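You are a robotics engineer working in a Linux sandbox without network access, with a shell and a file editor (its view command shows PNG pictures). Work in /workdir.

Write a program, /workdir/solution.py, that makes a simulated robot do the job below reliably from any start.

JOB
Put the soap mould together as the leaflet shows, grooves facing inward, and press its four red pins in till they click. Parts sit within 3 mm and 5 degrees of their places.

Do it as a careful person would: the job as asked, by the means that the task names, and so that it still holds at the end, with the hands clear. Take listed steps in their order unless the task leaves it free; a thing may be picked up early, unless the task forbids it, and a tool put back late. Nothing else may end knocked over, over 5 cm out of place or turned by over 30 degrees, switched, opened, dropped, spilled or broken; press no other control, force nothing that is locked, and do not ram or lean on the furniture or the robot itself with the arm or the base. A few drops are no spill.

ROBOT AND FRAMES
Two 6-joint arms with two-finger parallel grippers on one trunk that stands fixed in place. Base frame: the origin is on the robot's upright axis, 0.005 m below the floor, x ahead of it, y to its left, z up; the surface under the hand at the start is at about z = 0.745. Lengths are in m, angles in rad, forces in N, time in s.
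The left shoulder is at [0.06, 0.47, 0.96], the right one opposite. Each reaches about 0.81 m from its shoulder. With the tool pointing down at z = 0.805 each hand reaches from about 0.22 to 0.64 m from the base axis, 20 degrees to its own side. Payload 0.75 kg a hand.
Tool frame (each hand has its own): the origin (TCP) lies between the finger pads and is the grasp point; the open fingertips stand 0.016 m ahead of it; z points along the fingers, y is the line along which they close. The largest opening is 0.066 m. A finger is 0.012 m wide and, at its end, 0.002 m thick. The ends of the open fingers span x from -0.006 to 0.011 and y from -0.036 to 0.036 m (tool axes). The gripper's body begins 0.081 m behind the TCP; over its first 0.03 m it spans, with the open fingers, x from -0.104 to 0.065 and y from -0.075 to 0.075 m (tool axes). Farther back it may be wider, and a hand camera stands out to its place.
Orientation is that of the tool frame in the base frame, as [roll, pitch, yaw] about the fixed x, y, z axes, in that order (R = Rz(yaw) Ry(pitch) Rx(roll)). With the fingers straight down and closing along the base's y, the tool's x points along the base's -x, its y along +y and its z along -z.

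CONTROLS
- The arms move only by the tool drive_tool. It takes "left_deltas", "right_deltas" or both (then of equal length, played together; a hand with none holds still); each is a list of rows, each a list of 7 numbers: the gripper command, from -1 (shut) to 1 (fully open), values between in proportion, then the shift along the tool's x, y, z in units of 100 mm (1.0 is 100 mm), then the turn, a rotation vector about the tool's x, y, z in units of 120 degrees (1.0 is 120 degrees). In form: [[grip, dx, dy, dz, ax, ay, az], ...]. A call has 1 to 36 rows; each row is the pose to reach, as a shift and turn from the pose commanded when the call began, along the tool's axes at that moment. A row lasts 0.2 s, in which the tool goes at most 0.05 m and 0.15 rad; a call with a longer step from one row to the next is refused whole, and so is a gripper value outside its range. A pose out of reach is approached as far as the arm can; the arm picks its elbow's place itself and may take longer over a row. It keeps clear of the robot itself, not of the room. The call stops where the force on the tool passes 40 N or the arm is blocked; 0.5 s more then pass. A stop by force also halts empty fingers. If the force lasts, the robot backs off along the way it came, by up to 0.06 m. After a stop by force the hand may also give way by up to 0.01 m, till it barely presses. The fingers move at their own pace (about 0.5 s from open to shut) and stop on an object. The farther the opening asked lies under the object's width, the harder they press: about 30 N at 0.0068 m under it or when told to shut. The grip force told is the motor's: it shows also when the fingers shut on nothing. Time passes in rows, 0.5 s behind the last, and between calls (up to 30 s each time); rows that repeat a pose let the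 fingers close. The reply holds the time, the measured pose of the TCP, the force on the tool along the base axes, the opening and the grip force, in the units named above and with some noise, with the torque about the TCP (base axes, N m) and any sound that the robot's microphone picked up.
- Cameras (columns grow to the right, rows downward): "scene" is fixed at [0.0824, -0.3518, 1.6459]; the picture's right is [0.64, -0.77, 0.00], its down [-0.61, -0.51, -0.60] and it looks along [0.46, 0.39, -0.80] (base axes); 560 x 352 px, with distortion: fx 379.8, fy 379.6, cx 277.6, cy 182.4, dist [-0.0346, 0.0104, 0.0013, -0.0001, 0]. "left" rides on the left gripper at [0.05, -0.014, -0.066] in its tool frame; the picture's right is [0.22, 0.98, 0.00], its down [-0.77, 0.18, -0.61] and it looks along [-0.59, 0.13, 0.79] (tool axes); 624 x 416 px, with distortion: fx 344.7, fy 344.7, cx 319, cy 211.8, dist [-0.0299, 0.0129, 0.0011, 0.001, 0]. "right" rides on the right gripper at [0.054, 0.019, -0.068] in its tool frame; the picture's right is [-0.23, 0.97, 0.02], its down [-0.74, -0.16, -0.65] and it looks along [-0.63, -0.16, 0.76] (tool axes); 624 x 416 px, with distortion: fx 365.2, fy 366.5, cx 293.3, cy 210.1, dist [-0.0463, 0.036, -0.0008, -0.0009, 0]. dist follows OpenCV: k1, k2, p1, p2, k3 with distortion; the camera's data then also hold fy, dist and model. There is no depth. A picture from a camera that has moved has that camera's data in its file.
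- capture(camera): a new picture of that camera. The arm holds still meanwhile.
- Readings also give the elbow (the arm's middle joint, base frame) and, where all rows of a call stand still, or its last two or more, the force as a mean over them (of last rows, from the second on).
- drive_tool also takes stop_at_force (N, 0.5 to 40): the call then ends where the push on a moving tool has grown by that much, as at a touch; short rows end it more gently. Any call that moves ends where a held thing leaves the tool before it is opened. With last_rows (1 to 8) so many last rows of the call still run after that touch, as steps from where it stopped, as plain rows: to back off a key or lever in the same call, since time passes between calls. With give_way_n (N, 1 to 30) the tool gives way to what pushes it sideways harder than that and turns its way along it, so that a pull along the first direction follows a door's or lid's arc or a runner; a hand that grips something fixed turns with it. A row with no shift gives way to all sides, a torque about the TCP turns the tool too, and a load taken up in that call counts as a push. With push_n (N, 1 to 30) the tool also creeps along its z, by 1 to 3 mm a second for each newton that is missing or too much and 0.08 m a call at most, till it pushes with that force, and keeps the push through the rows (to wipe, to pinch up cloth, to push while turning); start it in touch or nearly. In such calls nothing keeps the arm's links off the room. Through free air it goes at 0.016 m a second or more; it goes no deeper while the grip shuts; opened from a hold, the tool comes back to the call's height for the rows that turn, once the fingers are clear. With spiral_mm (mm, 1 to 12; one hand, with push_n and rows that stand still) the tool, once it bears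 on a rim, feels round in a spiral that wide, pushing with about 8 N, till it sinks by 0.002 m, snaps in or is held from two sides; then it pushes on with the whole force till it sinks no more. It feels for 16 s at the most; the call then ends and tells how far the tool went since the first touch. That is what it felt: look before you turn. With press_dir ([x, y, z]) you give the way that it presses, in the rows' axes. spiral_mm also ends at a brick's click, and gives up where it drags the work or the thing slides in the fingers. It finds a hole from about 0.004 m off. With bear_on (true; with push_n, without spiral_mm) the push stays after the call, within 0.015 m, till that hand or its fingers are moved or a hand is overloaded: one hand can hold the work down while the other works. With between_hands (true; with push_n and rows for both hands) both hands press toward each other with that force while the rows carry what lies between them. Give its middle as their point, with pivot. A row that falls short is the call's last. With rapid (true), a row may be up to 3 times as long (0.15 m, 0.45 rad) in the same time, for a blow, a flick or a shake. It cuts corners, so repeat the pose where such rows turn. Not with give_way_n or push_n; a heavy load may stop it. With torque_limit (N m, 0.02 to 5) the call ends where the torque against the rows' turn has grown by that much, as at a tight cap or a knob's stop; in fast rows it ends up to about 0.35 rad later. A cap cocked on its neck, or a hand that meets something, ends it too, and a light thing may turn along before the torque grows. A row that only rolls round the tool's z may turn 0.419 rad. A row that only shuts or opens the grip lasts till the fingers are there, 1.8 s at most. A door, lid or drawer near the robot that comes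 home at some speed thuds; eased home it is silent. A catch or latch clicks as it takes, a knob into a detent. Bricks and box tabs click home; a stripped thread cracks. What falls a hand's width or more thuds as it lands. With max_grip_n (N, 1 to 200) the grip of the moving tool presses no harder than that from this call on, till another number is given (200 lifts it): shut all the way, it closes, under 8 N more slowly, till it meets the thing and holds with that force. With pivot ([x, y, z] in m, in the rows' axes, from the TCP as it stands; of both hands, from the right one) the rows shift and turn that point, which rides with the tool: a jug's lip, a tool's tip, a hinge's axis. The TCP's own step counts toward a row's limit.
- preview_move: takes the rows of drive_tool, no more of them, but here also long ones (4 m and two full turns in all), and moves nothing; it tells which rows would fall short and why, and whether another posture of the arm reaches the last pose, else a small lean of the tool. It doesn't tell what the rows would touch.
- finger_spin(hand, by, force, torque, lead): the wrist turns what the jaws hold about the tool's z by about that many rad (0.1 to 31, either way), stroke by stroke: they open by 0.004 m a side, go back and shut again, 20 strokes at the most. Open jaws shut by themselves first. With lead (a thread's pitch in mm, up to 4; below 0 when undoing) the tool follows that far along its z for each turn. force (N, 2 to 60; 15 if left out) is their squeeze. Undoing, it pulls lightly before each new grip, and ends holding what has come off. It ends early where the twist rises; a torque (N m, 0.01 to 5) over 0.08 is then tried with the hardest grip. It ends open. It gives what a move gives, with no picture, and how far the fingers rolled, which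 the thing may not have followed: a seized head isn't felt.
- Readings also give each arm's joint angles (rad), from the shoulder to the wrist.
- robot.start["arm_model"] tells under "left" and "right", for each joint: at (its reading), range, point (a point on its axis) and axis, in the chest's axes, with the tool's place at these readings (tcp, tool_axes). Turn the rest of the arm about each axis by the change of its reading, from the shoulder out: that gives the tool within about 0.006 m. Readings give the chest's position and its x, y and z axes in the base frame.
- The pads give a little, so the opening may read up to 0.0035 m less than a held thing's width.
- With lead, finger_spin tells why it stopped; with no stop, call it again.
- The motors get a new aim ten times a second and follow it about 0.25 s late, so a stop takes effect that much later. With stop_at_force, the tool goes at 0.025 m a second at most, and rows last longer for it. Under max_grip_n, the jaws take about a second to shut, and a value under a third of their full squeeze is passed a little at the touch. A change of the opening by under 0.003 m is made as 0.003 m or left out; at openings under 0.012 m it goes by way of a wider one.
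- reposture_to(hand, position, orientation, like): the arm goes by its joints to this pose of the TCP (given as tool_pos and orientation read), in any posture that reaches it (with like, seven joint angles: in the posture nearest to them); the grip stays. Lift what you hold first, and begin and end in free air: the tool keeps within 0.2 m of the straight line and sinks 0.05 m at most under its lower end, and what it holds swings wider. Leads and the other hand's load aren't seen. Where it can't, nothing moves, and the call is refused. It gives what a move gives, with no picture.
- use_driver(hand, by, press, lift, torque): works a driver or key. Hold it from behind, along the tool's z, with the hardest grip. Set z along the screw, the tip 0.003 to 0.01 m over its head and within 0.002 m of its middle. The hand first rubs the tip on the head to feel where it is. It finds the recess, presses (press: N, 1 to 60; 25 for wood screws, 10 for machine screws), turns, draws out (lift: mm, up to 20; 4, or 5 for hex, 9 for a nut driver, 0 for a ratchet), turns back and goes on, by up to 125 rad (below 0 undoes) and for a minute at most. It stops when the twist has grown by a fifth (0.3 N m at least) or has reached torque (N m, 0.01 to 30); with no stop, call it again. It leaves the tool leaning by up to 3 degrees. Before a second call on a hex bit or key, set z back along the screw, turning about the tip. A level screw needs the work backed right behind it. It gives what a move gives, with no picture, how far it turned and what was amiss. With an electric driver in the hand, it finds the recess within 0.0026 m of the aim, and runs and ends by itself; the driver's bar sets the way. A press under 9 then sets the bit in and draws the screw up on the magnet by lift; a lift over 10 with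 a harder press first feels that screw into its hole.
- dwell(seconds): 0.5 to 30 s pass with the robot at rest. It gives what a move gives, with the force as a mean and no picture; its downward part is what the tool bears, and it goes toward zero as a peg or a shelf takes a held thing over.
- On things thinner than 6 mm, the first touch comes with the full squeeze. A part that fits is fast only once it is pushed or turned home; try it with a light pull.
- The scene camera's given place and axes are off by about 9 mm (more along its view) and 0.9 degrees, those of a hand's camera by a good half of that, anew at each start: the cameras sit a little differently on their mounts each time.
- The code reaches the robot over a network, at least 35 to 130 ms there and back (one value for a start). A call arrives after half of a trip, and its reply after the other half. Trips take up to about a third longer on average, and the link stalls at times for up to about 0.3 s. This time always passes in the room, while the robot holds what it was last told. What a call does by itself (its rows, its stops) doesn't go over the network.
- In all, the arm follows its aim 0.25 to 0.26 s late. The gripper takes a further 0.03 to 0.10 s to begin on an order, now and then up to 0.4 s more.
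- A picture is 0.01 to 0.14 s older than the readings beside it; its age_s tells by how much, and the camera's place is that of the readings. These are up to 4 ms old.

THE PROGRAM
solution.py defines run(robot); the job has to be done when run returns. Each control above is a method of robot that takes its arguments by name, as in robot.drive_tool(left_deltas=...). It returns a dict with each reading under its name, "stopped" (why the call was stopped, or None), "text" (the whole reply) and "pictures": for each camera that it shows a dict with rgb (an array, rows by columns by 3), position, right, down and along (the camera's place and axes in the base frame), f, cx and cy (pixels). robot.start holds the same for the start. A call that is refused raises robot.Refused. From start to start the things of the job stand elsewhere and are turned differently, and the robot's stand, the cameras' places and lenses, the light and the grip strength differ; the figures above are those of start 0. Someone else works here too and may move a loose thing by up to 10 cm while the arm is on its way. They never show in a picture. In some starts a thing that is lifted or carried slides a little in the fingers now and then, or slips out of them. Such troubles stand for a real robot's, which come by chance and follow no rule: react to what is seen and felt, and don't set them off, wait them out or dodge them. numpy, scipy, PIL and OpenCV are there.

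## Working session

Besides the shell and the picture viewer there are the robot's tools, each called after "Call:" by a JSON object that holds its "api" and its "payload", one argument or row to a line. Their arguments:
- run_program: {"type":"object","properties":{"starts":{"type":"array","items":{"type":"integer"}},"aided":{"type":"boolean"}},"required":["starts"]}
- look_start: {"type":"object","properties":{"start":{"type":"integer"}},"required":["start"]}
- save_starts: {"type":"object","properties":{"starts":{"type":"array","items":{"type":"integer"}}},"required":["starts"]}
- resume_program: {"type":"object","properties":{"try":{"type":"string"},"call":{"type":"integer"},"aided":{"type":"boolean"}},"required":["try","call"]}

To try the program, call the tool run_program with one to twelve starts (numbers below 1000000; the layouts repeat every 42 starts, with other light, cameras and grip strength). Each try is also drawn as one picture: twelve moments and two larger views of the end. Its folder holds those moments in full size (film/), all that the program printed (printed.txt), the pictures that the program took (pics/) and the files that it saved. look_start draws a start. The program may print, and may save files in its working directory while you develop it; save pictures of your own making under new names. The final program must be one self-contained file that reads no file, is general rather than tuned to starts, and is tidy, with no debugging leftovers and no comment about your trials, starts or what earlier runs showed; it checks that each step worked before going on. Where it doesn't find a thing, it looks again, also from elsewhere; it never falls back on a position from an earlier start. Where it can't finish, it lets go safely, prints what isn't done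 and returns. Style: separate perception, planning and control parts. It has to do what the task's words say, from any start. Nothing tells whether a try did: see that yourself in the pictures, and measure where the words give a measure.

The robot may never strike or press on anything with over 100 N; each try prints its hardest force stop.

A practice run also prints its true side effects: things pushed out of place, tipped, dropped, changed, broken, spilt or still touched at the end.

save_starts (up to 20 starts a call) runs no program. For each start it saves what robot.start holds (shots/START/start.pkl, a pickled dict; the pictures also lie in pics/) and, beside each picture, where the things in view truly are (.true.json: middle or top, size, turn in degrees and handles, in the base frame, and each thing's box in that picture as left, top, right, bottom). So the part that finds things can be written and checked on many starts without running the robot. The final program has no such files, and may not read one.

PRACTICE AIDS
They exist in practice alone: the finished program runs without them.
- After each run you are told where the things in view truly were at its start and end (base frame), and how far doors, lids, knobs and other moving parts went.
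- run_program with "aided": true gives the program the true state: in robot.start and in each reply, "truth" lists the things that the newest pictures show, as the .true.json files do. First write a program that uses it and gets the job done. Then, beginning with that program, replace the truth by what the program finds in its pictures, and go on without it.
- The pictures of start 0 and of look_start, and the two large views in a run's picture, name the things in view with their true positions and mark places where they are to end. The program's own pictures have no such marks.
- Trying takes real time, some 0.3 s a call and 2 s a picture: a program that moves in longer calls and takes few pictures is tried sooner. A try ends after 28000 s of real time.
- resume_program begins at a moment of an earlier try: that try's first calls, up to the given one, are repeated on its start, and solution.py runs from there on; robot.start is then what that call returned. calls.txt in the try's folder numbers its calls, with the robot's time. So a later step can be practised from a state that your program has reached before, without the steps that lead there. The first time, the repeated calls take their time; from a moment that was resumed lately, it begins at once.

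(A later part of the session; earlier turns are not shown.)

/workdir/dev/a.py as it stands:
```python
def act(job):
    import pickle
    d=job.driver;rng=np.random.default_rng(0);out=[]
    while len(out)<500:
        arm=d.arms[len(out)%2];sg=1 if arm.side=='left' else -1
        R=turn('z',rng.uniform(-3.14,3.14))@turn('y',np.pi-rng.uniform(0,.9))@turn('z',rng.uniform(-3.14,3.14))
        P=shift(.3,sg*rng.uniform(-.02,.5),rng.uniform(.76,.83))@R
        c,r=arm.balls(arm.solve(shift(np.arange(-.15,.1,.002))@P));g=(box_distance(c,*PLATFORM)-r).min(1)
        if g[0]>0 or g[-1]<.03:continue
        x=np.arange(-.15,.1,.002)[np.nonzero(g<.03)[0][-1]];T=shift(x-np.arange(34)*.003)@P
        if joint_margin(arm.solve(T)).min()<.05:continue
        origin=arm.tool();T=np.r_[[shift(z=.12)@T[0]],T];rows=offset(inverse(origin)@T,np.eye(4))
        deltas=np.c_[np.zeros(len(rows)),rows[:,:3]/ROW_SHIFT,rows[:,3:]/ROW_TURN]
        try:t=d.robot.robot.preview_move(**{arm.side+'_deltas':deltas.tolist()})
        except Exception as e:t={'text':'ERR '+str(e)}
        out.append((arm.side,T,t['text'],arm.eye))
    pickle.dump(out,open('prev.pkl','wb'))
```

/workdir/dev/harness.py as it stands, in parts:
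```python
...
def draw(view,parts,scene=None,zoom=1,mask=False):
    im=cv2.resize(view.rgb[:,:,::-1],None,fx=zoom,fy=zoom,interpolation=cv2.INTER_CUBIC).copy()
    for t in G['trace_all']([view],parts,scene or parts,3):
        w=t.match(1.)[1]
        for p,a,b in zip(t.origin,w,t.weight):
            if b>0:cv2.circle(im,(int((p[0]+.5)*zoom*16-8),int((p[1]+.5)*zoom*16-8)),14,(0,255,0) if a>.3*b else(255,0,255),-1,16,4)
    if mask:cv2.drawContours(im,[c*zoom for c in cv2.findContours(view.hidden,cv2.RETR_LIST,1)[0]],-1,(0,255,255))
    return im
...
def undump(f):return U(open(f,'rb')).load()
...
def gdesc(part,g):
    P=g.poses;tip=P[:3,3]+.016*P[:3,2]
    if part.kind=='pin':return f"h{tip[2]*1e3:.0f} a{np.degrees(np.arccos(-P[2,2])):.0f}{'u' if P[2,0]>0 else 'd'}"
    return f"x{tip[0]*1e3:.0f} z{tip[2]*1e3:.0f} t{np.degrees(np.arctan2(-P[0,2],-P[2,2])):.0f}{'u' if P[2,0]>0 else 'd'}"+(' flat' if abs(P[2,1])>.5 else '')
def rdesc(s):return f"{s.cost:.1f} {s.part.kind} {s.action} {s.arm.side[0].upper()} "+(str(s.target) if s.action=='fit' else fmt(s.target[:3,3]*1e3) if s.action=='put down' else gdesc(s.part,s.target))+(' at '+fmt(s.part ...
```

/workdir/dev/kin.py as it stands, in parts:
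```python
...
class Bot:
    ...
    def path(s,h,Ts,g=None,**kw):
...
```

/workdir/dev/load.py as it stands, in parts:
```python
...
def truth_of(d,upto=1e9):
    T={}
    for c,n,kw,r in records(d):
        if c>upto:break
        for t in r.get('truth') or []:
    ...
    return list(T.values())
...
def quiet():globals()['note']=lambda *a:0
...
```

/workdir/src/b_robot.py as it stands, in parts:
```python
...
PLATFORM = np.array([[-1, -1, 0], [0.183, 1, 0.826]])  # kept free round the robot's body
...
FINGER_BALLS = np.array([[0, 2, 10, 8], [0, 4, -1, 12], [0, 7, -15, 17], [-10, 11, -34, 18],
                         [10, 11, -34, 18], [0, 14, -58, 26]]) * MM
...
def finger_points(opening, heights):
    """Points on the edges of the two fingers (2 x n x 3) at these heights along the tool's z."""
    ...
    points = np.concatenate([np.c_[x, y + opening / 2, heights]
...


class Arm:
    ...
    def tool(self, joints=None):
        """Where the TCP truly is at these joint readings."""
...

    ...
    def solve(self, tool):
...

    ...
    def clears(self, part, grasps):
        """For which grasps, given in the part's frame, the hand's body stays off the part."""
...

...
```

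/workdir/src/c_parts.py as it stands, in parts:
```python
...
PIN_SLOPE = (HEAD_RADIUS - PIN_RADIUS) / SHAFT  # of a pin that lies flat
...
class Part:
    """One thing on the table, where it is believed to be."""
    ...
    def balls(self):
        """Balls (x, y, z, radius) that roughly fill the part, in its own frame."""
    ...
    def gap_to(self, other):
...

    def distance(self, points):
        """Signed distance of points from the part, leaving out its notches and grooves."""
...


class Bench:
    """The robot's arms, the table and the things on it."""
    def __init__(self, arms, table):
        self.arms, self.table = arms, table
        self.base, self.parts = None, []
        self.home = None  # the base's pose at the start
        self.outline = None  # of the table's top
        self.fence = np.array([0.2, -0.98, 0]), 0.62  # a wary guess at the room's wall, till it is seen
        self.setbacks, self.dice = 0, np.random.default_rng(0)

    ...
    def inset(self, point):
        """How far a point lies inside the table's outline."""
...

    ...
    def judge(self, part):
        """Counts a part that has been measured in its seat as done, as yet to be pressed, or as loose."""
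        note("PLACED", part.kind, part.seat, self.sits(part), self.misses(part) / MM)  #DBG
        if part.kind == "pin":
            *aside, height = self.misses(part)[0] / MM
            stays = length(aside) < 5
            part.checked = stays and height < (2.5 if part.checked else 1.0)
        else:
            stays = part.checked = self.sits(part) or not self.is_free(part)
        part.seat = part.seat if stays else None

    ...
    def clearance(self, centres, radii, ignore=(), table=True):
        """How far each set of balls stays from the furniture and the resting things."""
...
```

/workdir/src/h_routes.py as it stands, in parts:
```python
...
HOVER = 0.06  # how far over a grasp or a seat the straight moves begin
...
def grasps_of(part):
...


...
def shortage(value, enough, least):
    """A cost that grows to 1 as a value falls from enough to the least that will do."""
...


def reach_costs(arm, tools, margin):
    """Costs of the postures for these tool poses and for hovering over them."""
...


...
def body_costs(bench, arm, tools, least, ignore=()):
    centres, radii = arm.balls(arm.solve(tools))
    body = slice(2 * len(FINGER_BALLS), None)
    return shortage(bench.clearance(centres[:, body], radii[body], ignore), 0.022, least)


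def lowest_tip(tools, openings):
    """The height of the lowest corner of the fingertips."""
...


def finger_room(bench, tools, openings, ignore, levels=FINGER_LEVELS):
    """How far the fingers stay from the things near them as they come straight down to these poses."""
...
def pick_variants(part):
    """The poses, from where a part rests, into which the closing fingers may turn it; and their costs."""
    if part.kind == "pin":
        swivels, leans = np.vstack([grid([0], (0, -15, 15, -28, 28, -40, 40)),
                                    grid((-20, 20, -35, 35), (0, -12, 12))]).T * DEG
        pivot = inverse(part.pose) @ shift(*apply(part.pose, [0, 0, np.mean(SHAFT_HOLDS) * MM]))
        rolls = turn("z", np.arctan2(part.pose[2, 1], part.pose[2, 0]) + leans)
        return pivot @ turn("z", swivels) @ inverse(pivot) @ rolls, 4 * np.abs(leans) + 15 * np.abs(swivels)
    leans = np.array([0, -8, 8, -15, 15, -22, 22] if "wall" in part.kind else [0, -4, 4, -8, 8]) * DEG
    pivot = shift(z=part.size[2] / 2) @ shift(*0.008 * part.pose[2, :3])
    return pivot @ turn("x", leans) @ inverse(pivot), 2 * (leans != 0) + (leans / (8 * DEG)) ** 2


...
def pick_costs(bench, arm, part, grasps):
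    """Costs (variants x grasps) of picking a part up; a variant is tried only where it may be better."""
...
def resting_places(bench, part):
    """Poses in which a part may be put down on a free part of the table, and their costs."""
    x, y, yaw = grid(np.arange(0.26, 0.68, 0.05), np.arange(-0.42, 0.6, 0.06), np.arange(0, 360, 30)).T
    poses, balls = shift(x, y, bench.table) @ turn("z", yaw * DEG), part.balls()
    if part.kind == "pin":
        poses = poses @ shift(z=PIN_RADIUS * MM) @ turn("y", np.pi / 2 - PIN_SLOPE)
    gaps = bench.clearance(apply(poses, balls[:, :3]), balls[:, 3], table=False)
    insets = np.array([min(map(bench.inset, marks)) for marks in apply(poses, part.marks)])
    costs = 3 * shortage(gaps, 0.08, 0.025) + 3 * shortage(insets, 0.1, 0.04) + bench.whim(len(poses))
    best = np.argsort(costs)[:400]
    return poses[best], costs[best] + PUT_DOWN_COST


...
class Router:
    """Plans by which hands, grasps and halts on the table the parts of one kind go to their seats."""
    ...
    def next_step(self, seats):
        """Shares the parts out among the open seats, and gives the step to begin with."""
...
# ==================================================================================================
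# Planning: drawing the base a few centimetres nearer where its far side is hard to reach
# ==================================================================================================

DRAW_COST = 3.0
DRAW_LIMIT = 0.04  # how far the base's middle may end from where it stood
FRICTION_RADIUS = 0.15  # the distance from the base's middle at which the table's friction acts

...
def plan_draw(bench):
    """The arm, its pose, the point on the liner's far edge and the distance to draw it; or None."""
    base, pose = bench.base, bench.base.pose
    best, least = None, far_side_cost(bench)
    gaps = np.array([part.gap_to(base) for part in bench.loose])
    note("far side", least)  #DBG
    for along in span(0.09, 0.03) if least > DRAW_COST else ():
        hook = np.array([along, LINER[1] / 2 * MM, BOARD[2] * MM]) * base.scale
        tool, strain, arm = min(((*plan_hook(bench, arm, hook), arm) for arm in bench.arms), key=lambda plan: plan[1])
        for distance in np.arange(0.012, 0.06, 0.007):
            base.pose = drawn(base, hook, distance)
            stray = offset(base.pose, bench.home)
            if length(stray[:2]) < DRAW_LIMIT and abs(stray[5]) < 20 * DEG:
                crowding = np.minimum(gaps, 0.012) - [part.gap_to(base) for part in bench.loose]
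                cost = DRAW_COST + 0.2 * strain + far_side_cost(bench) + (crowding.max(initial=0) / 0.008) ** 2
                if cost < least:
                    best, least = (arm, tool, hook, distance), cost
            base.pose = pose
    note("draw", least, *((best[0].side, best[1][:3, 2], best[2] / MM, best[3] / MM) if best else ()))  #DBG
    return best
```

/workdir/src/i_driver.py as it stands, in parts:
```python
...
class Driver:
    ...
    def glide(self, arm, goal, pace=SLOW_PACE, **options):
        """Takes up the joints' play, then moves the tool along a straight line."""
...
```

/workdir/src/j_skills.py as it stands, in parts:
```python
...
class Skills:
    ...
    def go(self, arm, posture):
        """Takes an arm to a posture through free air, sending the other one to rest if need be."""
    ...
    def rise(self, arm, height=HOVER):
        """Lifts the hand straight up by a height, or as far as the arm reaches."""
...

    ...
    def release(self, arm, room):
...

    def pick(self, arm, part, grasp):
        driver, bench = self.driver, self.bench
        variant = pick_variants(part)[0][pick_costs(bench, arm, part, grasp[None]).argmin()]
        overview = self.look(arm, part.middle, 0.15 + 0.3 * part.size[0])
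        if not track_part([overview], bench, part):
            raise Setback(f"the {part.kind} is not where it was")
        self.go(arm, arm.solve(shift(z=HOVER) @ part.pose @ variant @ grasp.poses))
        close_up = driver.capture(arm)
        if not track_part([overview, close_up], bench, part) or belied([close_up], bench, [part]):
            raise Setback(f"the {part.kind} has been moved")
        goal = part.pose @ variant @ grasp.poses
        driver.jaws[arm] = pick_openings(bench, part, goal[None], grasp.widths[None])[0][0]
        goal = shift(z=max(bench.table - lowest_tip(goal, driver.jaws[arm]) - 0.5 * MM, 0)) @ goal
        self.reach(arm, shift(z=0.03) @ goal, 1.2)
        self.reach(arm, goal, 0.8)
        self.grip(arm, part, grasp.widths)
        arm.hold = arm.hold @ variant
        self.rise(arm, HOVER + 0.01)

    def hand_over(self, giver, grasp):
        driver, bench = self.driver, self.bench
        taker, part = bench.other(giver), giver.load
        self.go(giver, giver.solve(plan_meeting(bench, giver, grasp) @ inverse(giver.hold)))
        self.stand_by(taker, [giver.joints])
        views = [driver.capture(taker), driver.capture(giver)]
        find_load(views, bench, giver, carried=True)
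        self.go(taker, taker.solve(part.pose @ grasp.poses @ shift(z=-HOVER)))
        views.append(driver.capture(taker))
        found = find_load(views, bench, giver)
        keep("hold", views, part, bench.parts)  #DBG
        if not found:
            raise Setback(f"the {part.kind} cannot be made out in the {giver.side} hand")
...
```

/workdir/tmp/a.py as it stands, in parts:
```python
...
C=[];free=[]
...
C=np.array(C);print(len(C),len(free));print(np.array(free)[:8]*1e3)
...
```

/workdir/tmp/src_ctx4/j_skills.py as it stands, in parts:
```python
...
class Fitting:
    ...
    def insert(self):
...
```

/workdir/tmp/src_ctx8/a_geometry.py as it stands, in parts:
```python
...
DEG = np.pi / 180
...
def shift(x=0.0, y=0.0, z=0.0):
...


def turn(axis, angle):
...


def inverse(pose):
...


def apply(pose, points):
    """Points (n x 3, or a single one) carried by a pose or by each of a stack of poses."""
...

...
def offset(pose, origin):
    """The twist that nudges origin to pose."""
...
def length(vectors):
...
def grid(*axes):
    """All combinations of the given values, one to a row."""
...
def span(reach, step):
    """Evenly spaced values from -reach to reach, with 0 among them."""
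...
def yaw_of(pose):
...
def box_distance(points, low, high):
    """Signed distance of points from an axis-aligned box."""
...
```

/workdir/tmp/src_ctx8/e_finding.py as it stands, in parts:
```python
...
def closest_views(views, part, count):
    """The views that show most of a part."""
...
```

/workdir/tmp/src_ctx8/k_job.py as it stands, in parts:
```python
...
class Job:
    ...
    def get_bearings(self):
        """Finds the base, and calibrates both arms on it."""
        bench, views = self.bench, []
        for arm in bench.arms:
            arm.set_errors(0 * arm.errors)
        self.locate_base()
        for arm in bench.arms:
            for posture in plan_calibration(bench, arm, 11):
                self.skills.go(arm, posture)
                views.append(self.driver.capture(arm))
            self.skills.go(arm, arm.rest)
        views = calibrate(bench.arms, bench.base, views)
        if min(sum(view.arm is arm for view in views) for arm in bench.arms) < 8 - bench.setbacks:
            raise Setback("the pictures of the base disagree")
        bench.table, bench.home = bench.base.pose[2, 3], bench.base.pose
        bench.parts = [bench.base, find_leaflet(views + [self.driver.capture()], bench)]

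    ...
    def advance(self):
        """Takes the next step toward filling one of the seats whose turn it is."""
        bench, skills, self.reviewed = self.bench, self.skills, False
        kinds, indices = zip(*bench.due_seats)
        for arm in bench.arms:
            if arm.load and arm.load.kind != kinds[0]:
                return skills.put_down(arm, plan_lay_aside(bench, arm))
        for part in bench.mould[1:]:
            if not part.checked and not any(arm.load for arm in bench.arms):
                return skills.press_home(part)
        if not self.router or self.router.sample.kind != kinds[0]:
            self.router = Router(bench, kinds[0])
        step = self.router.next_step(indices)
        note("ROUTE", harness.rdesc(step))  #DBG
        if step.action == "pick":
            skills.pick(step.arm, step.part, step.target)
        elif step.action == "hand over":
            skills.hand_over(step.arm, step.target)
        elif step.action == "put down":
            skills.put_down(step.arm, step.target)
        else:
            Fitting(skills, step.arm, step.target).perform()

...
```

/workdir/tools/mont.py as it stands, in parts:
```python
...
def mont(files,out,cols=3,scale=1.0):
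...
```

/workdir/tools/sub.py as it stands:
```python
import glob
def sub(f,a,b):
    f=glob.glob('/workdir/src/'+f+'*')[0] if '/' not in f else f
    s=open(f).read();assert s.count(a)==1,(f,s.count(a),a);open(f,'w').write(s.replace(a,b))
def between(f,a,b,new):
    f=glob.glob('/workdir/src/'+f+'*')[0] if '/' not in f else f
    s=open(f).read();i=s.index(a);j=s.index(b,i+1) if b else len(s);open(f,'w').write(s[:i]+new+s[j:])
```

View /workdir/tmp/a.png

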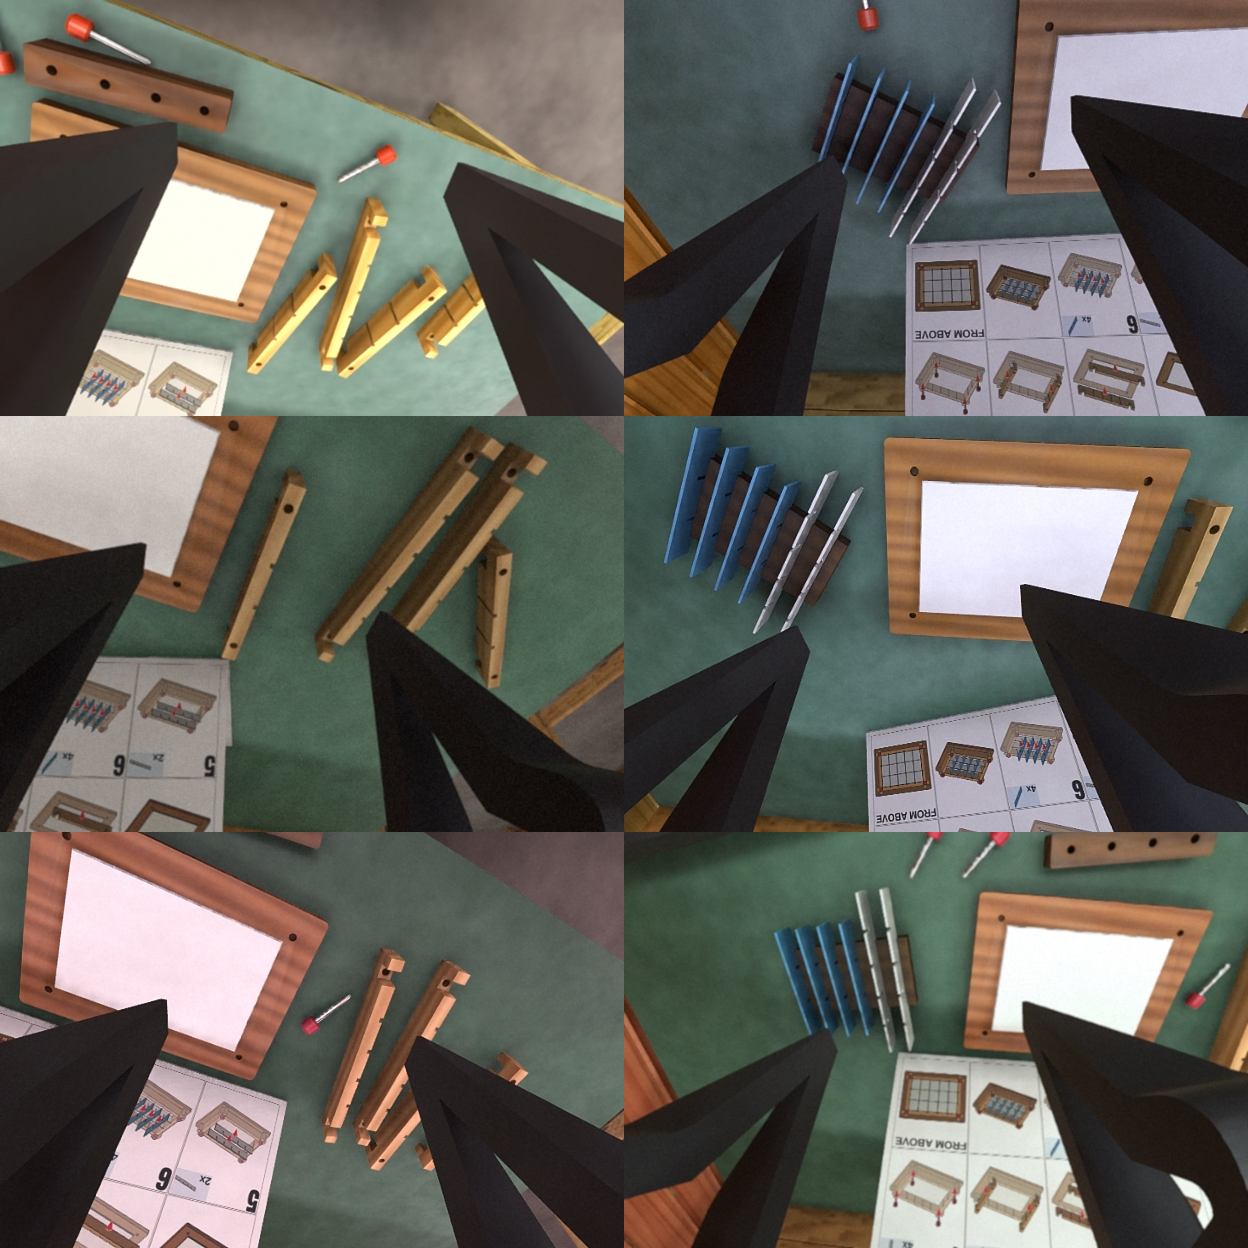

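```bash
cd /workdir && export OPENBLAS_NUM_THREADS=1 && ls runs/024_start6 | grep stock; python - <<'EOF'
import sys;sys.path.insert(0,'dev')
from load import *
f=sorted(glob.glob('runs/024_start6/k_*stock.pkl'))[-1]
views,b=undump(f)
j=undump('runs/024_start6/ck_0668_setback.pkl');B=j.bench
pin=[p for p in B.loose if p.kind=='pin'][0];blk=[p for p in B.loose if p.kind=='block'][0]
print('table',B.table,'pin',pin.pose[:3,3]*1e3,pin.top*1e3,'block',blk.middle*1e3,yaw_of(blk.pose)/DEG,'in block',apply(inverse(blk.pose),[pin.pose[:3,3],pin.top])*1e3,'gap block-base',blk.gap_to(B.base)*1e3,'inset',B.inset(pin.pose[:3,3]),B.inset(pin.top))
vs=closest_views(views,pin,2)
mont([draw(v,[pin,blk],B.parts) for v in vs],'tmp/a.png',2,1.0)
for s in (12,):
  for t in truth_of(f'runs/020_start{s}',80):
    if t['name'] in('locking pin','pin block','mould base'):print(t['name'],t['centre'],t['yaw'])
j=undump('runs/026_start5/ck_0790_step7.pkl');B=j.bench
pin=[p for p in B.loose if p.kind=='pin'][0];blk=[p for p in B.loose if p.kind=='block'][0]
print('table',B.table,'pin',pin.pose[:3,3]*1e3,pin.top*1e3,'block',blk.middle*1e3,yaw_of(blk.pose)/DEG,'in block',apply(inverse(blk.pose),[pin.pose[:3,3],pin.top])*1e3,'gap block-base',blk.gap_to(B.base)*1e3,'inset',B.inset(pin.pose[:3,3]),B.inset(pin.top))
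EOF
```

```text
k_0081_stock.pkl
k_0548_stock.pkl
k_0578_stock.pkl
k_0608_stock.pkl
k_0638_stock.pkl
k_0668_stock.pkl
table 0.7323196353877288 pin [197.14 -39.3  734.7 ] [221.08  24.71 742.82] block [248.37 -25.44 748.25] 79.07754665385394 in block [[-23.31 -13.53 -31.96]
 [ 44.08  -5.42 -20.57]] gap block-base 40.31322867254398 inset 0.0009034888266795226 0.016264684398600227
locking pin [0.209, -0.046, 0.747] -24.0
locking pin [0.456, 0.16, 0.747] 140.0
locking pin [0.252, -0.126, 0.746] -113.0
locking pin [0.237, -0.192, 0.747] -42.0
pin block [0.269, 0.026, 0.755] -95.0
mould base [0.428, -0.024, 0.75] -103.0
table 0.7408667867377523 pin [317.33 -27.72 743.3 ] [286.71 -92.06 751.39] block [335.3  -35.65 757.44] 80.46707453208481 in block [[  4.84  19.03   2.25]
 [-63.67  38.58  10.35]] gap block-base 23.543059554935507 inset 0.039684976818396035 0.025062273069864527
```

View /workdir/tmp/a.png

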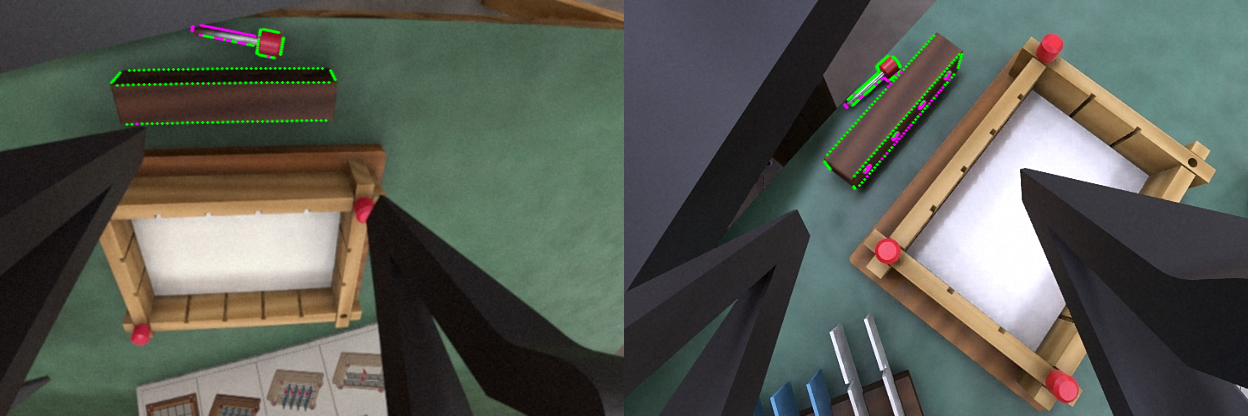

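```bash
cd /workdir && export OPENBLAS_NUM_THREADS=1 && cat > tmp/p.py <<'EOF'
import sys;sys.path.insert(0,'dev')
from load import *
job=undump(sys.argv[1]);bench=job.bench;bench.setbacks=0
part=[p for p in bench.loose if p.kind=='pin'][0]
rows=[]
for arm in bench.arms:
    g=grasps_of(part);g=g[arm.clears(part,g.poses)]
    for lean in range(-30,31,5):
        V=turn('z',np.arctan2(part.pose[2,1],part.pose[2,0])+lean*DEG)
        tools=part.pose@V@g.poses
        ok=(np.abs(tools[:,2,1])<.7)&(tools[:,2,2]<-.5)&np.isfinite(reach_costs(arm,tools,.1))
        for k in np.nonzero(ok)[0]:
            t=tools[k];op=g.widths[k]+.007;C,R=arm.balls(arm.solve(t),op)
            pl=box_distance(C,*PLATFORM)-R
            th=np.min([p.distance(C[12:])-R[12:] for p in bench.resting if p is not part])
            fp=apply(t,finger_points(op,np.linspace(.016,-.073,20)).reshape(-1,3))
            fr=min(p.distance(np.vstack([fp+[0,0,z] for z in(0,.01,.02,.03)])).min() for p in bench.resting if p is not part)
            rows.append((min(pl.min(),th,fr),arm.side,lean,harness.gdesc(part,g[k]),'plat fing',round(pl[:12].min()*1e3),'body',round(pl[12:].min()*1e3),pl[12:].argmin()+12,'things',round(th*1e3),'fingers',round(fr*1e3,1),'tip',round((lowest_tip(t,op)-bench.table)*1e3,1),'reach',reach_costs(arm,t,.1).round(1)))
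for r in sorted(rows,key=lambda r:-r[0])[:10]:print(*r[1:])
EOF
python tmp/p.py runs/024_start6/ck_0668_setback.pkl;echo; python tmp/p.py runs/026_start5/ck_0790_step7.pkl; cat tmp/a.py | head -50
```

```text
left 20 h21 a85u plat fing -1 body 2 14 things 15 fingers -2.5 tip -1.7 reach 0.7
left 20 h21 a85d plat fing -1 body 2 23 things 15 fingers -2.5 tip -1.7 reach 0.7
right 20 h21 a85u plat fing -1 body 2 14 things 15 fingers -2.5 tip -1.7 reach 1.1
right 20 h21 a85d plat fing -1 body -3 12 things 15 fingers -2.5 tip -1.7 reach 0.0
left 15 h21 a72u plat fing -2 body -2 19 things 21 fingers -3.3 tip -1.9 reach 0.0
left 15 h21 a72d plat fing -2 body -2 18 things 20 fingers -3.3 tip -1.9 reach 0.0
right 15 h21 a72d plat fing -2 body -2 18 things 20 fingers -3.3 tip -1.9 reach 0.0
left 15 h31 a85u plat fing -4 body -1 14 things 24 fingers -2.4 tip 0.1 reach 0.2
left 15 h31 a85d plat fing -4 body 0 23 things 24 fingers -2.4 tip 0.1 reach 0.2
left 15 h30 a72u plat fing 1 body 0 19 things 20 fingers -3.8 tip -0.7 reach 0.0

right 30 h63 a100u plat fing 37 body 1 24 things 44 fingers 0.9 tip -3.9 reach 0.0
right 20 h31 a60u plat fing 45 body 2 24 things 49 fingers -0.0 tip -2.3 reach 1.4
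right 20 h31 a60d plat fing 45 body 1 13 things 48 fingers -0.0 tip -2.3 reach 1.4
left 20 h62 a85u plat fing 37 body 1 24 things 58 fingers -0.1 tip -0.7 reach 0.3
left 20 h62 a85d plat fing 37 body 1 13 things 51 fingers -0.1 tip -0.7 reach 0.3
right 20 h62 a85u plat fing 37 body 1 24 things 60 fingers -0.1 tip -0.7 reach 0.0
left 25 h32 a72u plat fing 45 body 2 24 things 46 fingers -0.3 tip -1.9 reach 0.9
left 25 h32 a72d plat fing 45 body 1 13 things 58 fingers -0.3 tip -1.9 reach 0.5
right 25 h32 a72u plat fing 45 body 2 24 things 58 fingers -0.3 tip -1.9 reach 0.0
right 25 h32 a72d plat fing 45 body 1 13 things 55 fingers -0.3 tip -1.9 reach 0.6
exec(open('/workdir/dev/load.py').read())
import re
from scipy.optimize import least_squares
o=pickle.load(open(glob.glob('runs/*/prev.pkl')[0],'rb'));j=undump('runs/026_start5/ck_0603_setback.pkl');A={a.side:a for a in j.bench.arms}
for a in A.values():a.set_errors(0*a.errors)
C=[];free=[]
for side,T,t,eye in o:
    m=re.search(r"\(row (\d+): the arm would meet the robot's body; short by ([\d.]+)",t)
    if m and int(m[1])>1:
        P=shift(0.0015)@T[int(m[1])-1]@np.eye(4);P=shift(float(m[2])-.0015)@P;c,r=A[side].balls(A[side].solve(P),.033);C.append(c)
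    elif 'short' not in t:c,r=A[side].balls(A[side].solve(T[-1]),.033);free.append(c[(box_distance(c,*PLATFORM)-r).argmin()])
C=np.array(C);print(len(C),len(free));print(np.array(free)[:8]*1e3)
grp=np.array([0,0,0,1,1,1]*2+[2]+[3]*12+[4]*3+[5]*5+[4]*7)
def gap(p,C):
    return (box_distance(C,np.array([-1,-1,0]),np.array([p[0]-p[2],1,p[1]-p[2]]))-p[2]-r-np.r_[0,p[3:]][grp])
for free_r in(0,1):
  for z0 in(.8,.83):
    f=lambda p:np.r_[gap(p,C).min(1),p[3:]*(.05 if free_r else 100)]
    s=least_squares(f,[.18,z0,.01,0,0,0,0,0],loss='soft_l1',f_scale=.002,bounds=([0,0,0]+[-1]*5,1));print(s.x*1e3,np.percentile(gap(s.x,C).min(1)*1e3,[1,5,25,50,75,95,99,100]))
g=gap(s.x,C);k=g.argmin(1)
for kk in range(6):
    m=grp[k]==kk
    if m.any():print(kk,m.sum(),np.percentile(g.min(1)[m]*1e3,[3,50,97]))
```

```bash
cd /workdir && export OPENBLAS_NUM_THREADS=1 && cat > tmp/e.py <<'EOF'
exec(open('tools/sub.py').read())
sub('h_', """    centres, radii = arm.balls(arm.solve(tools))
    body = slice(2 * len(FINGER_BALLS), None)
    return shortage(bench.clearance(centres[:, body], radii[body], ignore), 0.022, least)""",
"""    \"\"\"Costs of coming near the robot's platform, or near the things with anything but the fingers.\"\"\"
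    centres, radii = arm.balls(arm.solve(tools), 0.025)
    body, to_platform = slice(2 * len(FINGER_BALLS), None), box_distance(centres, *PLATFORM) - radii
    gaps = np.minimum(bench.clearance(centres[:, body], radii[body], ignore), to_platform.min(1))
    return 2 * shortage(gaps, 0.022, least)""")
sub('h_', """# Planning: drawing the base a few centimetres nearer where its far side is hard to reach
""", """# Planning: making room, by drawing the base a little nearer or sliding the block off a pin
""")
sub('h_', """DRAW_COST = 3.0
DRAW_LIMIT = 0.04  # how far the base's middle may end from where it stood
""", """DRAW_COST, SLIDE_COST = 3.0, 6.0
LEEWAY = 0.038  # how far either may end from where it stood
""")
sub('h_', """            stray = offset(base.pose, bench.home)
            if length(stray[:2]) < DRAW_LIMIT and""", """            stray = offset(base.pose, bench.homes["base"].pose)
            if length(stray[:2]) < LEEWAY and""")
open('src/h_routes.py','a').write('''

def easiest_pick(bench, part):
    grasps = grasps_of(part)
    return min(pick_costs(bench, arm, part, grasps[arm.clears(part, grasps.poses)]).min() for arm in bench.arms)


def block_slides(bench, block):
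    """The motions along the table that the block has room for, those that leave the pins freest first."""
    home = bench.homes.setdefault("block", Part("block", block.pose, block.scale))
    x, y, yaw = grid(span(0.04, 0.005), span(0.04, 0.005), span(0.16, 0.08)).T[:, None] * np.c_[0:1:4j]
    motions = shift(x, y) @ shift(*block.middle) @ turn("z", yaw) @ shift(*-block.middle)
    poses, costs = motions[-1] @ block.pose, 2 * np.hypot(x[-1], y[-1])
    insets = np.array([min(map(bench.inset, marks)) for marks in apply(np.r_[[block.pose], poses], block.marks)])
    free = (insets[1:] > min(insets[0], 0.03)) & (length(apply(motions[-1], block.middle) - home.middle) < LEEWAY)
    free &= np.abs(np.sin(yaw_of(poses) - yaw_of(home.pose))) < 0.3
    for part in bench.resting:
        if part is not block and part.gap_to(block) < 0.09:
            balls = part.balls()
            gaps = block.distance(apply(inverse(motions) @ part.pose, balls[:, :3])) - balls[:, 3]
            free &= gaps.min((0, 2)) > min(gaps[0].min(), 0.007) - 0.001
            costs += (part.kind == "pin") * shortage(gaps[-1], 0.05, -0.02).sum(1)
    return motions[-1, free][np.argsort(costs[free])]


def plan_slide(bench):
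    """If the block makes a pin hard to take: the arm, the block, a grasp and the motion to slide it by."""
    for block in [part for part in bench.loose if part.kind == "block"]:
        near = [part for part in bench.loose if part.kind == "pin" and part.gap_to(block) < 0.03]
        if any(easiest_pick(bench, pin) > SLIDE_COST - 2 * bench.setbacks for pin in near):
            grasps = grasps_of(block)
            picks = [pick_costs(bench, arm, block, grasps)[0] + grasps.costs for arm in bench.arms]
            for motion in block_slides(bench, block)[:40]:
                tools = motion @ block.pose @ grasps.poses
                costs = np.add(picks, [body_costs(bench, arm, tools, 0.008) for arm in bench.arms])
                costs += shortage(finger_room(bench, tools, grasps.widths + 0.008, [block]), 0.008, 0.002)
                if length(apply(motion, block.middle) - block.middle) < 0.008:
                    break
                if np.isfinite(costs.min()):
                    hand, k = np.unravel_index(costs.argmin(), costs.shape)
                    return bench.arms[hand], block, grasps[k], motion
    return None
''')
sub('c_', """        self.home = None  # the base's pose at the start
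""", """        self.homes = {}  # the base and the block as they stood before they were moved
""")
sub('k_', """        bench.table, bench.home = bench.base.pose[2, 3], bench.base.pose
""", """        bench.table, bench.homes["base"] = bench.base.pose[2, 3], Part("base", bench.base.pose, 1)
""")
sub('k_', """        if not self.router or""", """        if kinds[0] == "pin" and not any(arm.load for arm in bench.arms) and (plan := plan_slide(bench)):
            return skills.slide(*plan)
        if not self.router or""")
sub('j_', """    def pick(self, arm, part, grasp):
        driver""", """    def take(self, arm, part, grasp):
        \"\"\"Looks at a resting part twice, comes straight down on it and grips it.\"\"\"
        driver""")
sub('j_', """        self.go(arm, arm.solve(shift(z=HOVER) @ part.pose @ variant @ grasp.poses))
""", """        hovers = arm.solve(shift(z=HOVER + np.arange(4) * 0.02) @ part.pose @ variant @ grasp.poses)
        self.go(arm, hovers[np.minimum(bench.clearance(*arm.balls(hovers)), 0.008).argmax()])
""")
sub('j_', """        arm.hold = arm.hold @ variant
        self.rise(arm, HOVER + 0.01)
""", """        arm.hold = arm.hold @ variant

    def pick(self, arm, part, grasp):
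        self.take(arm, part, grasp)
        self.rise(arm, HOVER + 0.01)

    def slide(self, arm, part, grasp, motion):
        \"\"\"Moves a part along the table without lifting it.\"\"\"
        self.take(arm, part, grasp)
        try:
            self.driver.glide(arm, shift(z=0.001) @ motion @ arm.tool())
        finally:
            self.release(arm, 0.012)
        self.rise(arm)
""")
EOF
python tmp/e.py; cat >> dev/load.py <<'EOF'
Bench.homes={}
EOF
cat > tmp/p.py <<'EOF'
import sys;sys.path.insert(0,'dev')
from load import *
quiet()
for f in sys.argv[1:]:
    job=undump(f);bench=job.bench;bench.setbacks=0;bench.homes={}
    for _ in range(3):
        t=time.time();print([round(easiest_pick(bench,p),1) for p in bench.loose if p.kind=='pin'],time.time()-t)
        t=time.time();plan=plan_slide(bench);print(time.time()-t)
        if not plan:break
        arm,b,g,m=plan;print(arm.side,harness.gdesc(b,g),(apply(m,b.middle)-b.middle)*1e3,yaw_of(m));b.pose=m@b.pose;print('gap',bench.base.gap_to(b))
    t=time.time();r=Router(bench,'pin');print('router',time.time()-t);print(harness.rdesc(r.next_step([k for _,k in bench.due_seats])))
EOF
python tmp/p.py runs/024_start6/ck_0668_setback.pkl runs/026_start5/ck_0790_step7.pkl runs/028_start15/ck_0617_step7.pkl
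```

```text
[np.float64(inf)] 0.15219902992248535
0.6035571098327637
right x0 z16 t-63d flat [ 25. -15.   0.] -0.08
gap 0.0064413799697059255
[np.float64(16.2)] 0.15701580047607422
6.67572021484375e-05
router 2.872554063796997Traceback (most recent call last):
  File "/workdir/tmp/p.py", line 11, in <module>
    t=time.time();r=Router(bench,'pin');print('router',time.time()-t);print(harness.rdesc(r.next_step([k for _,k in bench.due_seats])))
                                                                                          ~~~~~~~~~~~^^^^^^^^^^^^^^^^^^^^^^^^^^^^^^^^
  File "/workdir/src/h_routes.py", line 343, in next_step
    raise Setback(f"there is no way to put in a {kind}")
load.Setback: there is no way to put in a pin
```

```bash
cd /workdir && export OPENBLAS_NUM_THREADS=1 && cat > tmp/q.py <<'EOF'
import sys;sys.path.insert(0,'dev')
from load import *
job=undump(sys.argv[1]);bench=job.bench;bench.setbacks=0;bench.homes={}
part=[p for p in bench.loose if p.kind=='pin'][0]
arm,b,g,m=plan_slide(bench);b.pose=m@b.pose
rows=[]
for arm in bench.arms:
    g=grasps_of(part);g=g[arm.clears(part,g.poses)]
    for lean in range(-30,41,5):
        V=turn('z',np.arctan2(part.pose[2,1],part.pose[2,0])+lean*DEG)
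        tools=part.pose@V@g.poses
        ok=(np.abs(tools[:,2,1])<.7)&(tools[:,2,2]<-.5)&np.isfinite(reach_costs(arm,tools,.1))
        for k in np.nonzero(ok)[0]:
            t=tools[k];op=g.widths[k]+.007;C,R=arm.balls(arm.solve(t),op)
            pl=box_distance(C,*PLATFORM)-R
            th=np.min([p.distance(C[12:])-R[12:] for p in bench.resting if p is not part])
            fp=apply(t,finger_points(op,np.linspace(.016,-.073,20)).reshape(-1,3))
            fr=min(p.distance(np.vstack([fp+[0,0,z] for z in(0,.01,.02,.03)])).min() for p in bench.resting if p is not part)
            rows.append((min(pl.min(),th,fr),arm.side,lean,harness.gdesc(part,g[k]),'plat fing',round(pl[:12].min()*1e3),'body',round(pl[12:].min()*1e3),pl[12:].argmin()+12,'things',round(th*1e3),'fingers',round(fr*1e3,1),'tip',round((lowest_tip(t,op)-bench.table)*1e3,1),'reach',reach_costs(arm,t,.1).round(1)))
    T=pick_costs(bench,arm,part,g);print(T.min(1).round(1),[harness.gdesc(part,g[k]) for k in T.argmin(1)[np.isfinite(T.min(1))]])
for r in sorted(rows,key=lambda r:-r[0])[:24:2]:print(*r[1:])
EOF
python tmp/q.py runs/024_start6/ck_0668_setback.pkl
```

```text
[ inf  inf  inf  inf  inf  inf  inf  inf  inf  inf  inf  inf  inf 16.2 16.6 17.6  inf  inf  inf] ['h29 a48u', 'h29 a40u', 'h30 a60u']
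[ inf  inf  inf  inf  inf  inf  inf  inf  inf  inf  inf  inf  inf  inf  inf 18.5  inf  inf  inf] ['h30 a60u']
left 20 h58 a72u plat fing 10 body 11 19 things 9 fingers 8.6 tip -1.4 reach 0.0
left 20 h58 a72d plat fing 10 body 11 18 things 8 fingers 8.6 tip -1.4 reach 0.0
left 20 h59 a85d plat fing 6 body 8 24 things 12 fingers 11.0 tip -0.6 reach 0.1
left 25 h31 a85u plat fing 6 body 8 13 things 5 fingers 12.5 tip -1.2 reach 0.9
left 20 h57 a60u plat fing 11 body 8 19 things 5 fingers 5.3 tip -2.2 reach 0.0
right 25 h31 a85d plat fing 6 body 8 24 things 5 fingers 12.5 tip -1.2 reach 0.0
left 20 h30 a72u plat fing 6 body 4 19 things 11 fingers 14.3 tip -1.3 reach 0.0
left 20 h30 a72d plat fing 6 body 4 18 things 11 fingers 14.3 tip -1.3 reach 0.0
right 25 h21 a72u plat fing 5 body 7 19 things 4 fingers 9.7 tip -3.0 reach 1.3
left 20 h57 a54d plat fing 11 body 6 18 things 4 fingers 7.9 tip -2.5 reach 0.0
left 25 h21 a72d plat fing 5 body 7 18 things 4 fingers 9.7 tip -3.0 reach 0.2
left 15 h58 a72d plat fing 5 body 4 18 things 18 fingers 12.5 tip -0.3 reach 0.0
```

```bash
cd /workdir && export OPENBLAS_NUM_THREADS=1 && cat > tmp/e.py <<'EOF'
exec(open('tools/sub.py').read())
sub('h_', "return 2 * shortage(gaps, 0.022, least)", "return shortage(gaps, 0.022, least)")
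sub('h_', """        swivels, leans = np.vstack([grid([0], (0, -15, 15, -28, 28, -40, 40)),
                                    grid((-20, 20, -35, 35), (0, -12, 12))]).T * DEG""",
"""        swivels, leans = np.vstack([grid([0], sorted(span(42, 7), key=abs)),
                                    grid((-20, 20, -35, 35), (0, -12, 12))]).T * DEG""")
sub('h_', """turn("y", np.pi / 2 - PIN_SLOPE)
    gaps""", """turn("y", PIN_SLOPE - np.pi / 2)
    gaps""")
EOF
python tmp/e.py; python tmp/p.py runs/024_start6/ck_0668_setback.pkl runs/026_start5/ck_0790_step7.pkl runs/028_start15/ck_0617_step7.pkl $(for s in 4 9 13 1 3 11 17; do ls runs/028_start$s/ck_*step4.pkl | head -1; done) | tr '\n' ' ' | sed 's/np.float64//g; s/\] \[/]\n[/g'
```

```text
[(inf)] 0.19760847091674805 0.6466150283813477 right x0 z16 t-63d flat [ 25. -15.   0.] -0.08 gap 0.0064413799697059255 [(2.7)] 0.19608211517333984 7.104873657226562e-05 router 2.789898157119751 7.7 pin pick L h59 a85u at [209.1 -7.3]
[(9.6)] 0.58636474609375 1.3373794555664062 right x-56 z19 t-0d [ 20. -10.   0.] -0.08 gap 0.006473200055115591 [(0.0)] 0.32112789154052734 0.323883056640625 router 2.886474609375 4.8 pin pick R h62 a85u at [302.0 -59.9]
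[(3.6)] 0.37925004959106445 0.3818683624267578 router 2.752229928970337 9.5 pin pick L h33 a115d at [256.6 68.4]
[(0.0), (0.0), (0.0), (7.6)] 1.3519566059112549 1.632138729095459 left x0 z10 t-0d [-5. 35.  0.] -0.08 gap 0.059960562611258525 [(0.0), (0.0), (0.0), (0.0)] 0.8756890296936035 0.5187983512878418 router 2.8014254570007324 0.5 pin pick R h57 a54u at [324.0 -64.6]
[(1.9), (0.0), (0.0), (0.0)] 1.5626909732818604 1.3826534748077393 router 2.8240582942962646 0.5 pin pick R h56 a48u at [332.7 -134.9]
[(0.0), (0.1), (0.0), (1.0)] 1.359147548675537 1.0421724319458008 router 2.8559534549713135 1.1 pin pick R h61 a60d at [362.6 -196.0]
[(0.0), (0.0), (0.0), (0.0)] 0.9072566032409668 0.23274517059326172 router 2.853196144104004 0.3 pin pick L h56 a40u at [362.8 129.4]
[(0.0), (0.0), (0.6), (0.0)] 1.0861563682556152 0.44087648391723633 router 2.8027095794677734 0.3 pin pick L h58 a40u at [356.8 194.6]
[(0.0), (0.0), (0.0), (0.0)] 0.8537604808807373 0.27959370613098145 router 2.882465124130249 1.1 pin pick R h58 a60d at [334.7 -135.1]
[(0.0), (0.0), (0.0), (0.0)] 0.8179242610931396 0.254453182220459 router 2.8877058029174805 1.3 pin pick R h58 a60d at [293.6 -118.8] /workdir/src/h_routes.py:422: RuntimeWarning: invalid value encountered in multiply
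  costs += (part.kind == "pin") * shortage(gaps[-1], 0.05, -0.02).sum(1)
```

```bash
cd /workdir && export OPENBLAS_NUM_THREADS=1 && cat > tmp/e.py <<'EOF'
exec(open('tools/sub.py').read())
sub('h_', """            costs += (part.kind == "pin") * shortage(gaps[-1], 0.05, -0.02).sum(1)""",
"""            if part.kind == "pin":
                costs += shortage(gaps[-1], 0.05, -0.02).sum(1)""")
sub('h_', "DRAW_COST, SLIDE_COST = 3.0, 6.0", "DRAW_COST, SLIDE_COST = 3.0, 3.0")
EOF
python tmp/e.py; for s in 3 13 9; do python dev/t_route.py runs/028_start$s 2>&1 | tail -25 | cut -c1-200; done; python tools/build.py; rm -f runs/02[4-7]*/k_*.pkl
```

```text
start3 18 79s draw 0 | lw 8L_ 3L0(.89) 1L1(.85)| sw 0L1(.96) 5L>0(1.04)| pp 0L0(1.15) 1R3(1.13) 1L2(1.21) 3R1(.78)| ld 7R>0(.94) 6R>1(.92)| sd 2R3(.78) 6R1(.70) 6R2(.91) 8R>0(.88)
Traceback (most recent call last):
  File "/workdir/dev/t_route.py", line 7, in <module>
    p=plan_draw(b)
  File "/workdir/src/h_routes.py", line 392, in plan_draw
    stray = offset(base.pose, bench.homes["base"].pose)
                              ~~~~~~~~~~~^^^^^^^^
KeyError: 'base'
Traceback (most recent call last):
  File "/workdir/dev/t_route.py", line 7, in <module>
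    p=plan_draw(b)
  File "/workdir/src/h_routes.py", line 392, in plan_draw
    stray = offset(base.pose, bench.homes["base"].pose)
                              ~~~~~~~~~~~^^^^^^^^
KeyError: 'base'
{}
2855 lines
```

```bash
cd /workdir && export OPENBLAS_NUM_THREADS=1 && cat dev/t_route.py | head -8; sed -i 's/^    p=plan_draw(b)/    b.homes={"base":Part("base",b.base.pose,1)};p=plan_draw(b)/' dev/t_route.py; (python dev/t_route.py runs/028_start13 2>&1 | tail -3 | cut -c1-200 &  python dev/t_route.py runs/028_start9 2>&1 | tail -3 | cut -c1-200; wait)
```

```text
"""dry run of the routing on survey checkpoints"""
from load import *
quiet()
for f in sys.argv[1:]:
    f=sorted(glob.glob(f+'/ck_*step0.pkl'))[1];job=undump(f);b=job.bench;t0=time.time()
    for _ in range(3):
        p=plan_draw(b)
        if p:b.base.pose=drawn(b.base,p[2],p[3])
    stray = offset(base.pose, bench.homes["base"].pose)
                              ~~~~~~~~~~~^^^^^^^^
KeyError: 'base'
    stray = offset(base.pose, bench.homes["base"].pose)
                              ~~~~~~~~~~~^^^^^^^^
KeyError: 'base'
```

```bash
cd /workdir && export OPENBLAS_NUM_THREADS=1 && sed -i 's/b=job.bench;t0/b=job.bench;b.homes={"base":Part("base",b.base.pose,1)};t0/' dev/t_route.py; (python dev/t_route.py runs/028_start13 2>&1 | tail -3 | cut -c1-200 &  python dev/t_route.py runs/028_start9 2>&1 | tail -3 | cut -c1-200; wait)
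```

```text
start9 18 90s draw 0 | lw 9L>0(.79) 2L1(.89)| sw 0L1(.94) 5L>0(1.25)| pp 1R1(1.17) 1L0(1.01) 5R3(1.54) 6L_ 0L2(1.20)| ld 8R0(.60) 2R1(.83)| sd 1R2(.52) 2R3(.87) 8R>1(.76) 8R>0(.98)
start13 18 102s draw 0 | lw 9L>0(.83) 1L1(.90)| sw 1L1(.91) 8L>0(1.35)| pp 1L0(.82) 1R1(1.27) 5L>3(1.08) 7R>2(1.02)| ld 6R0(.68) 2R1(.90)| sd 1R3(.84) 6R2(.66) 6R>1(.85) 6R>0(1.05)
```

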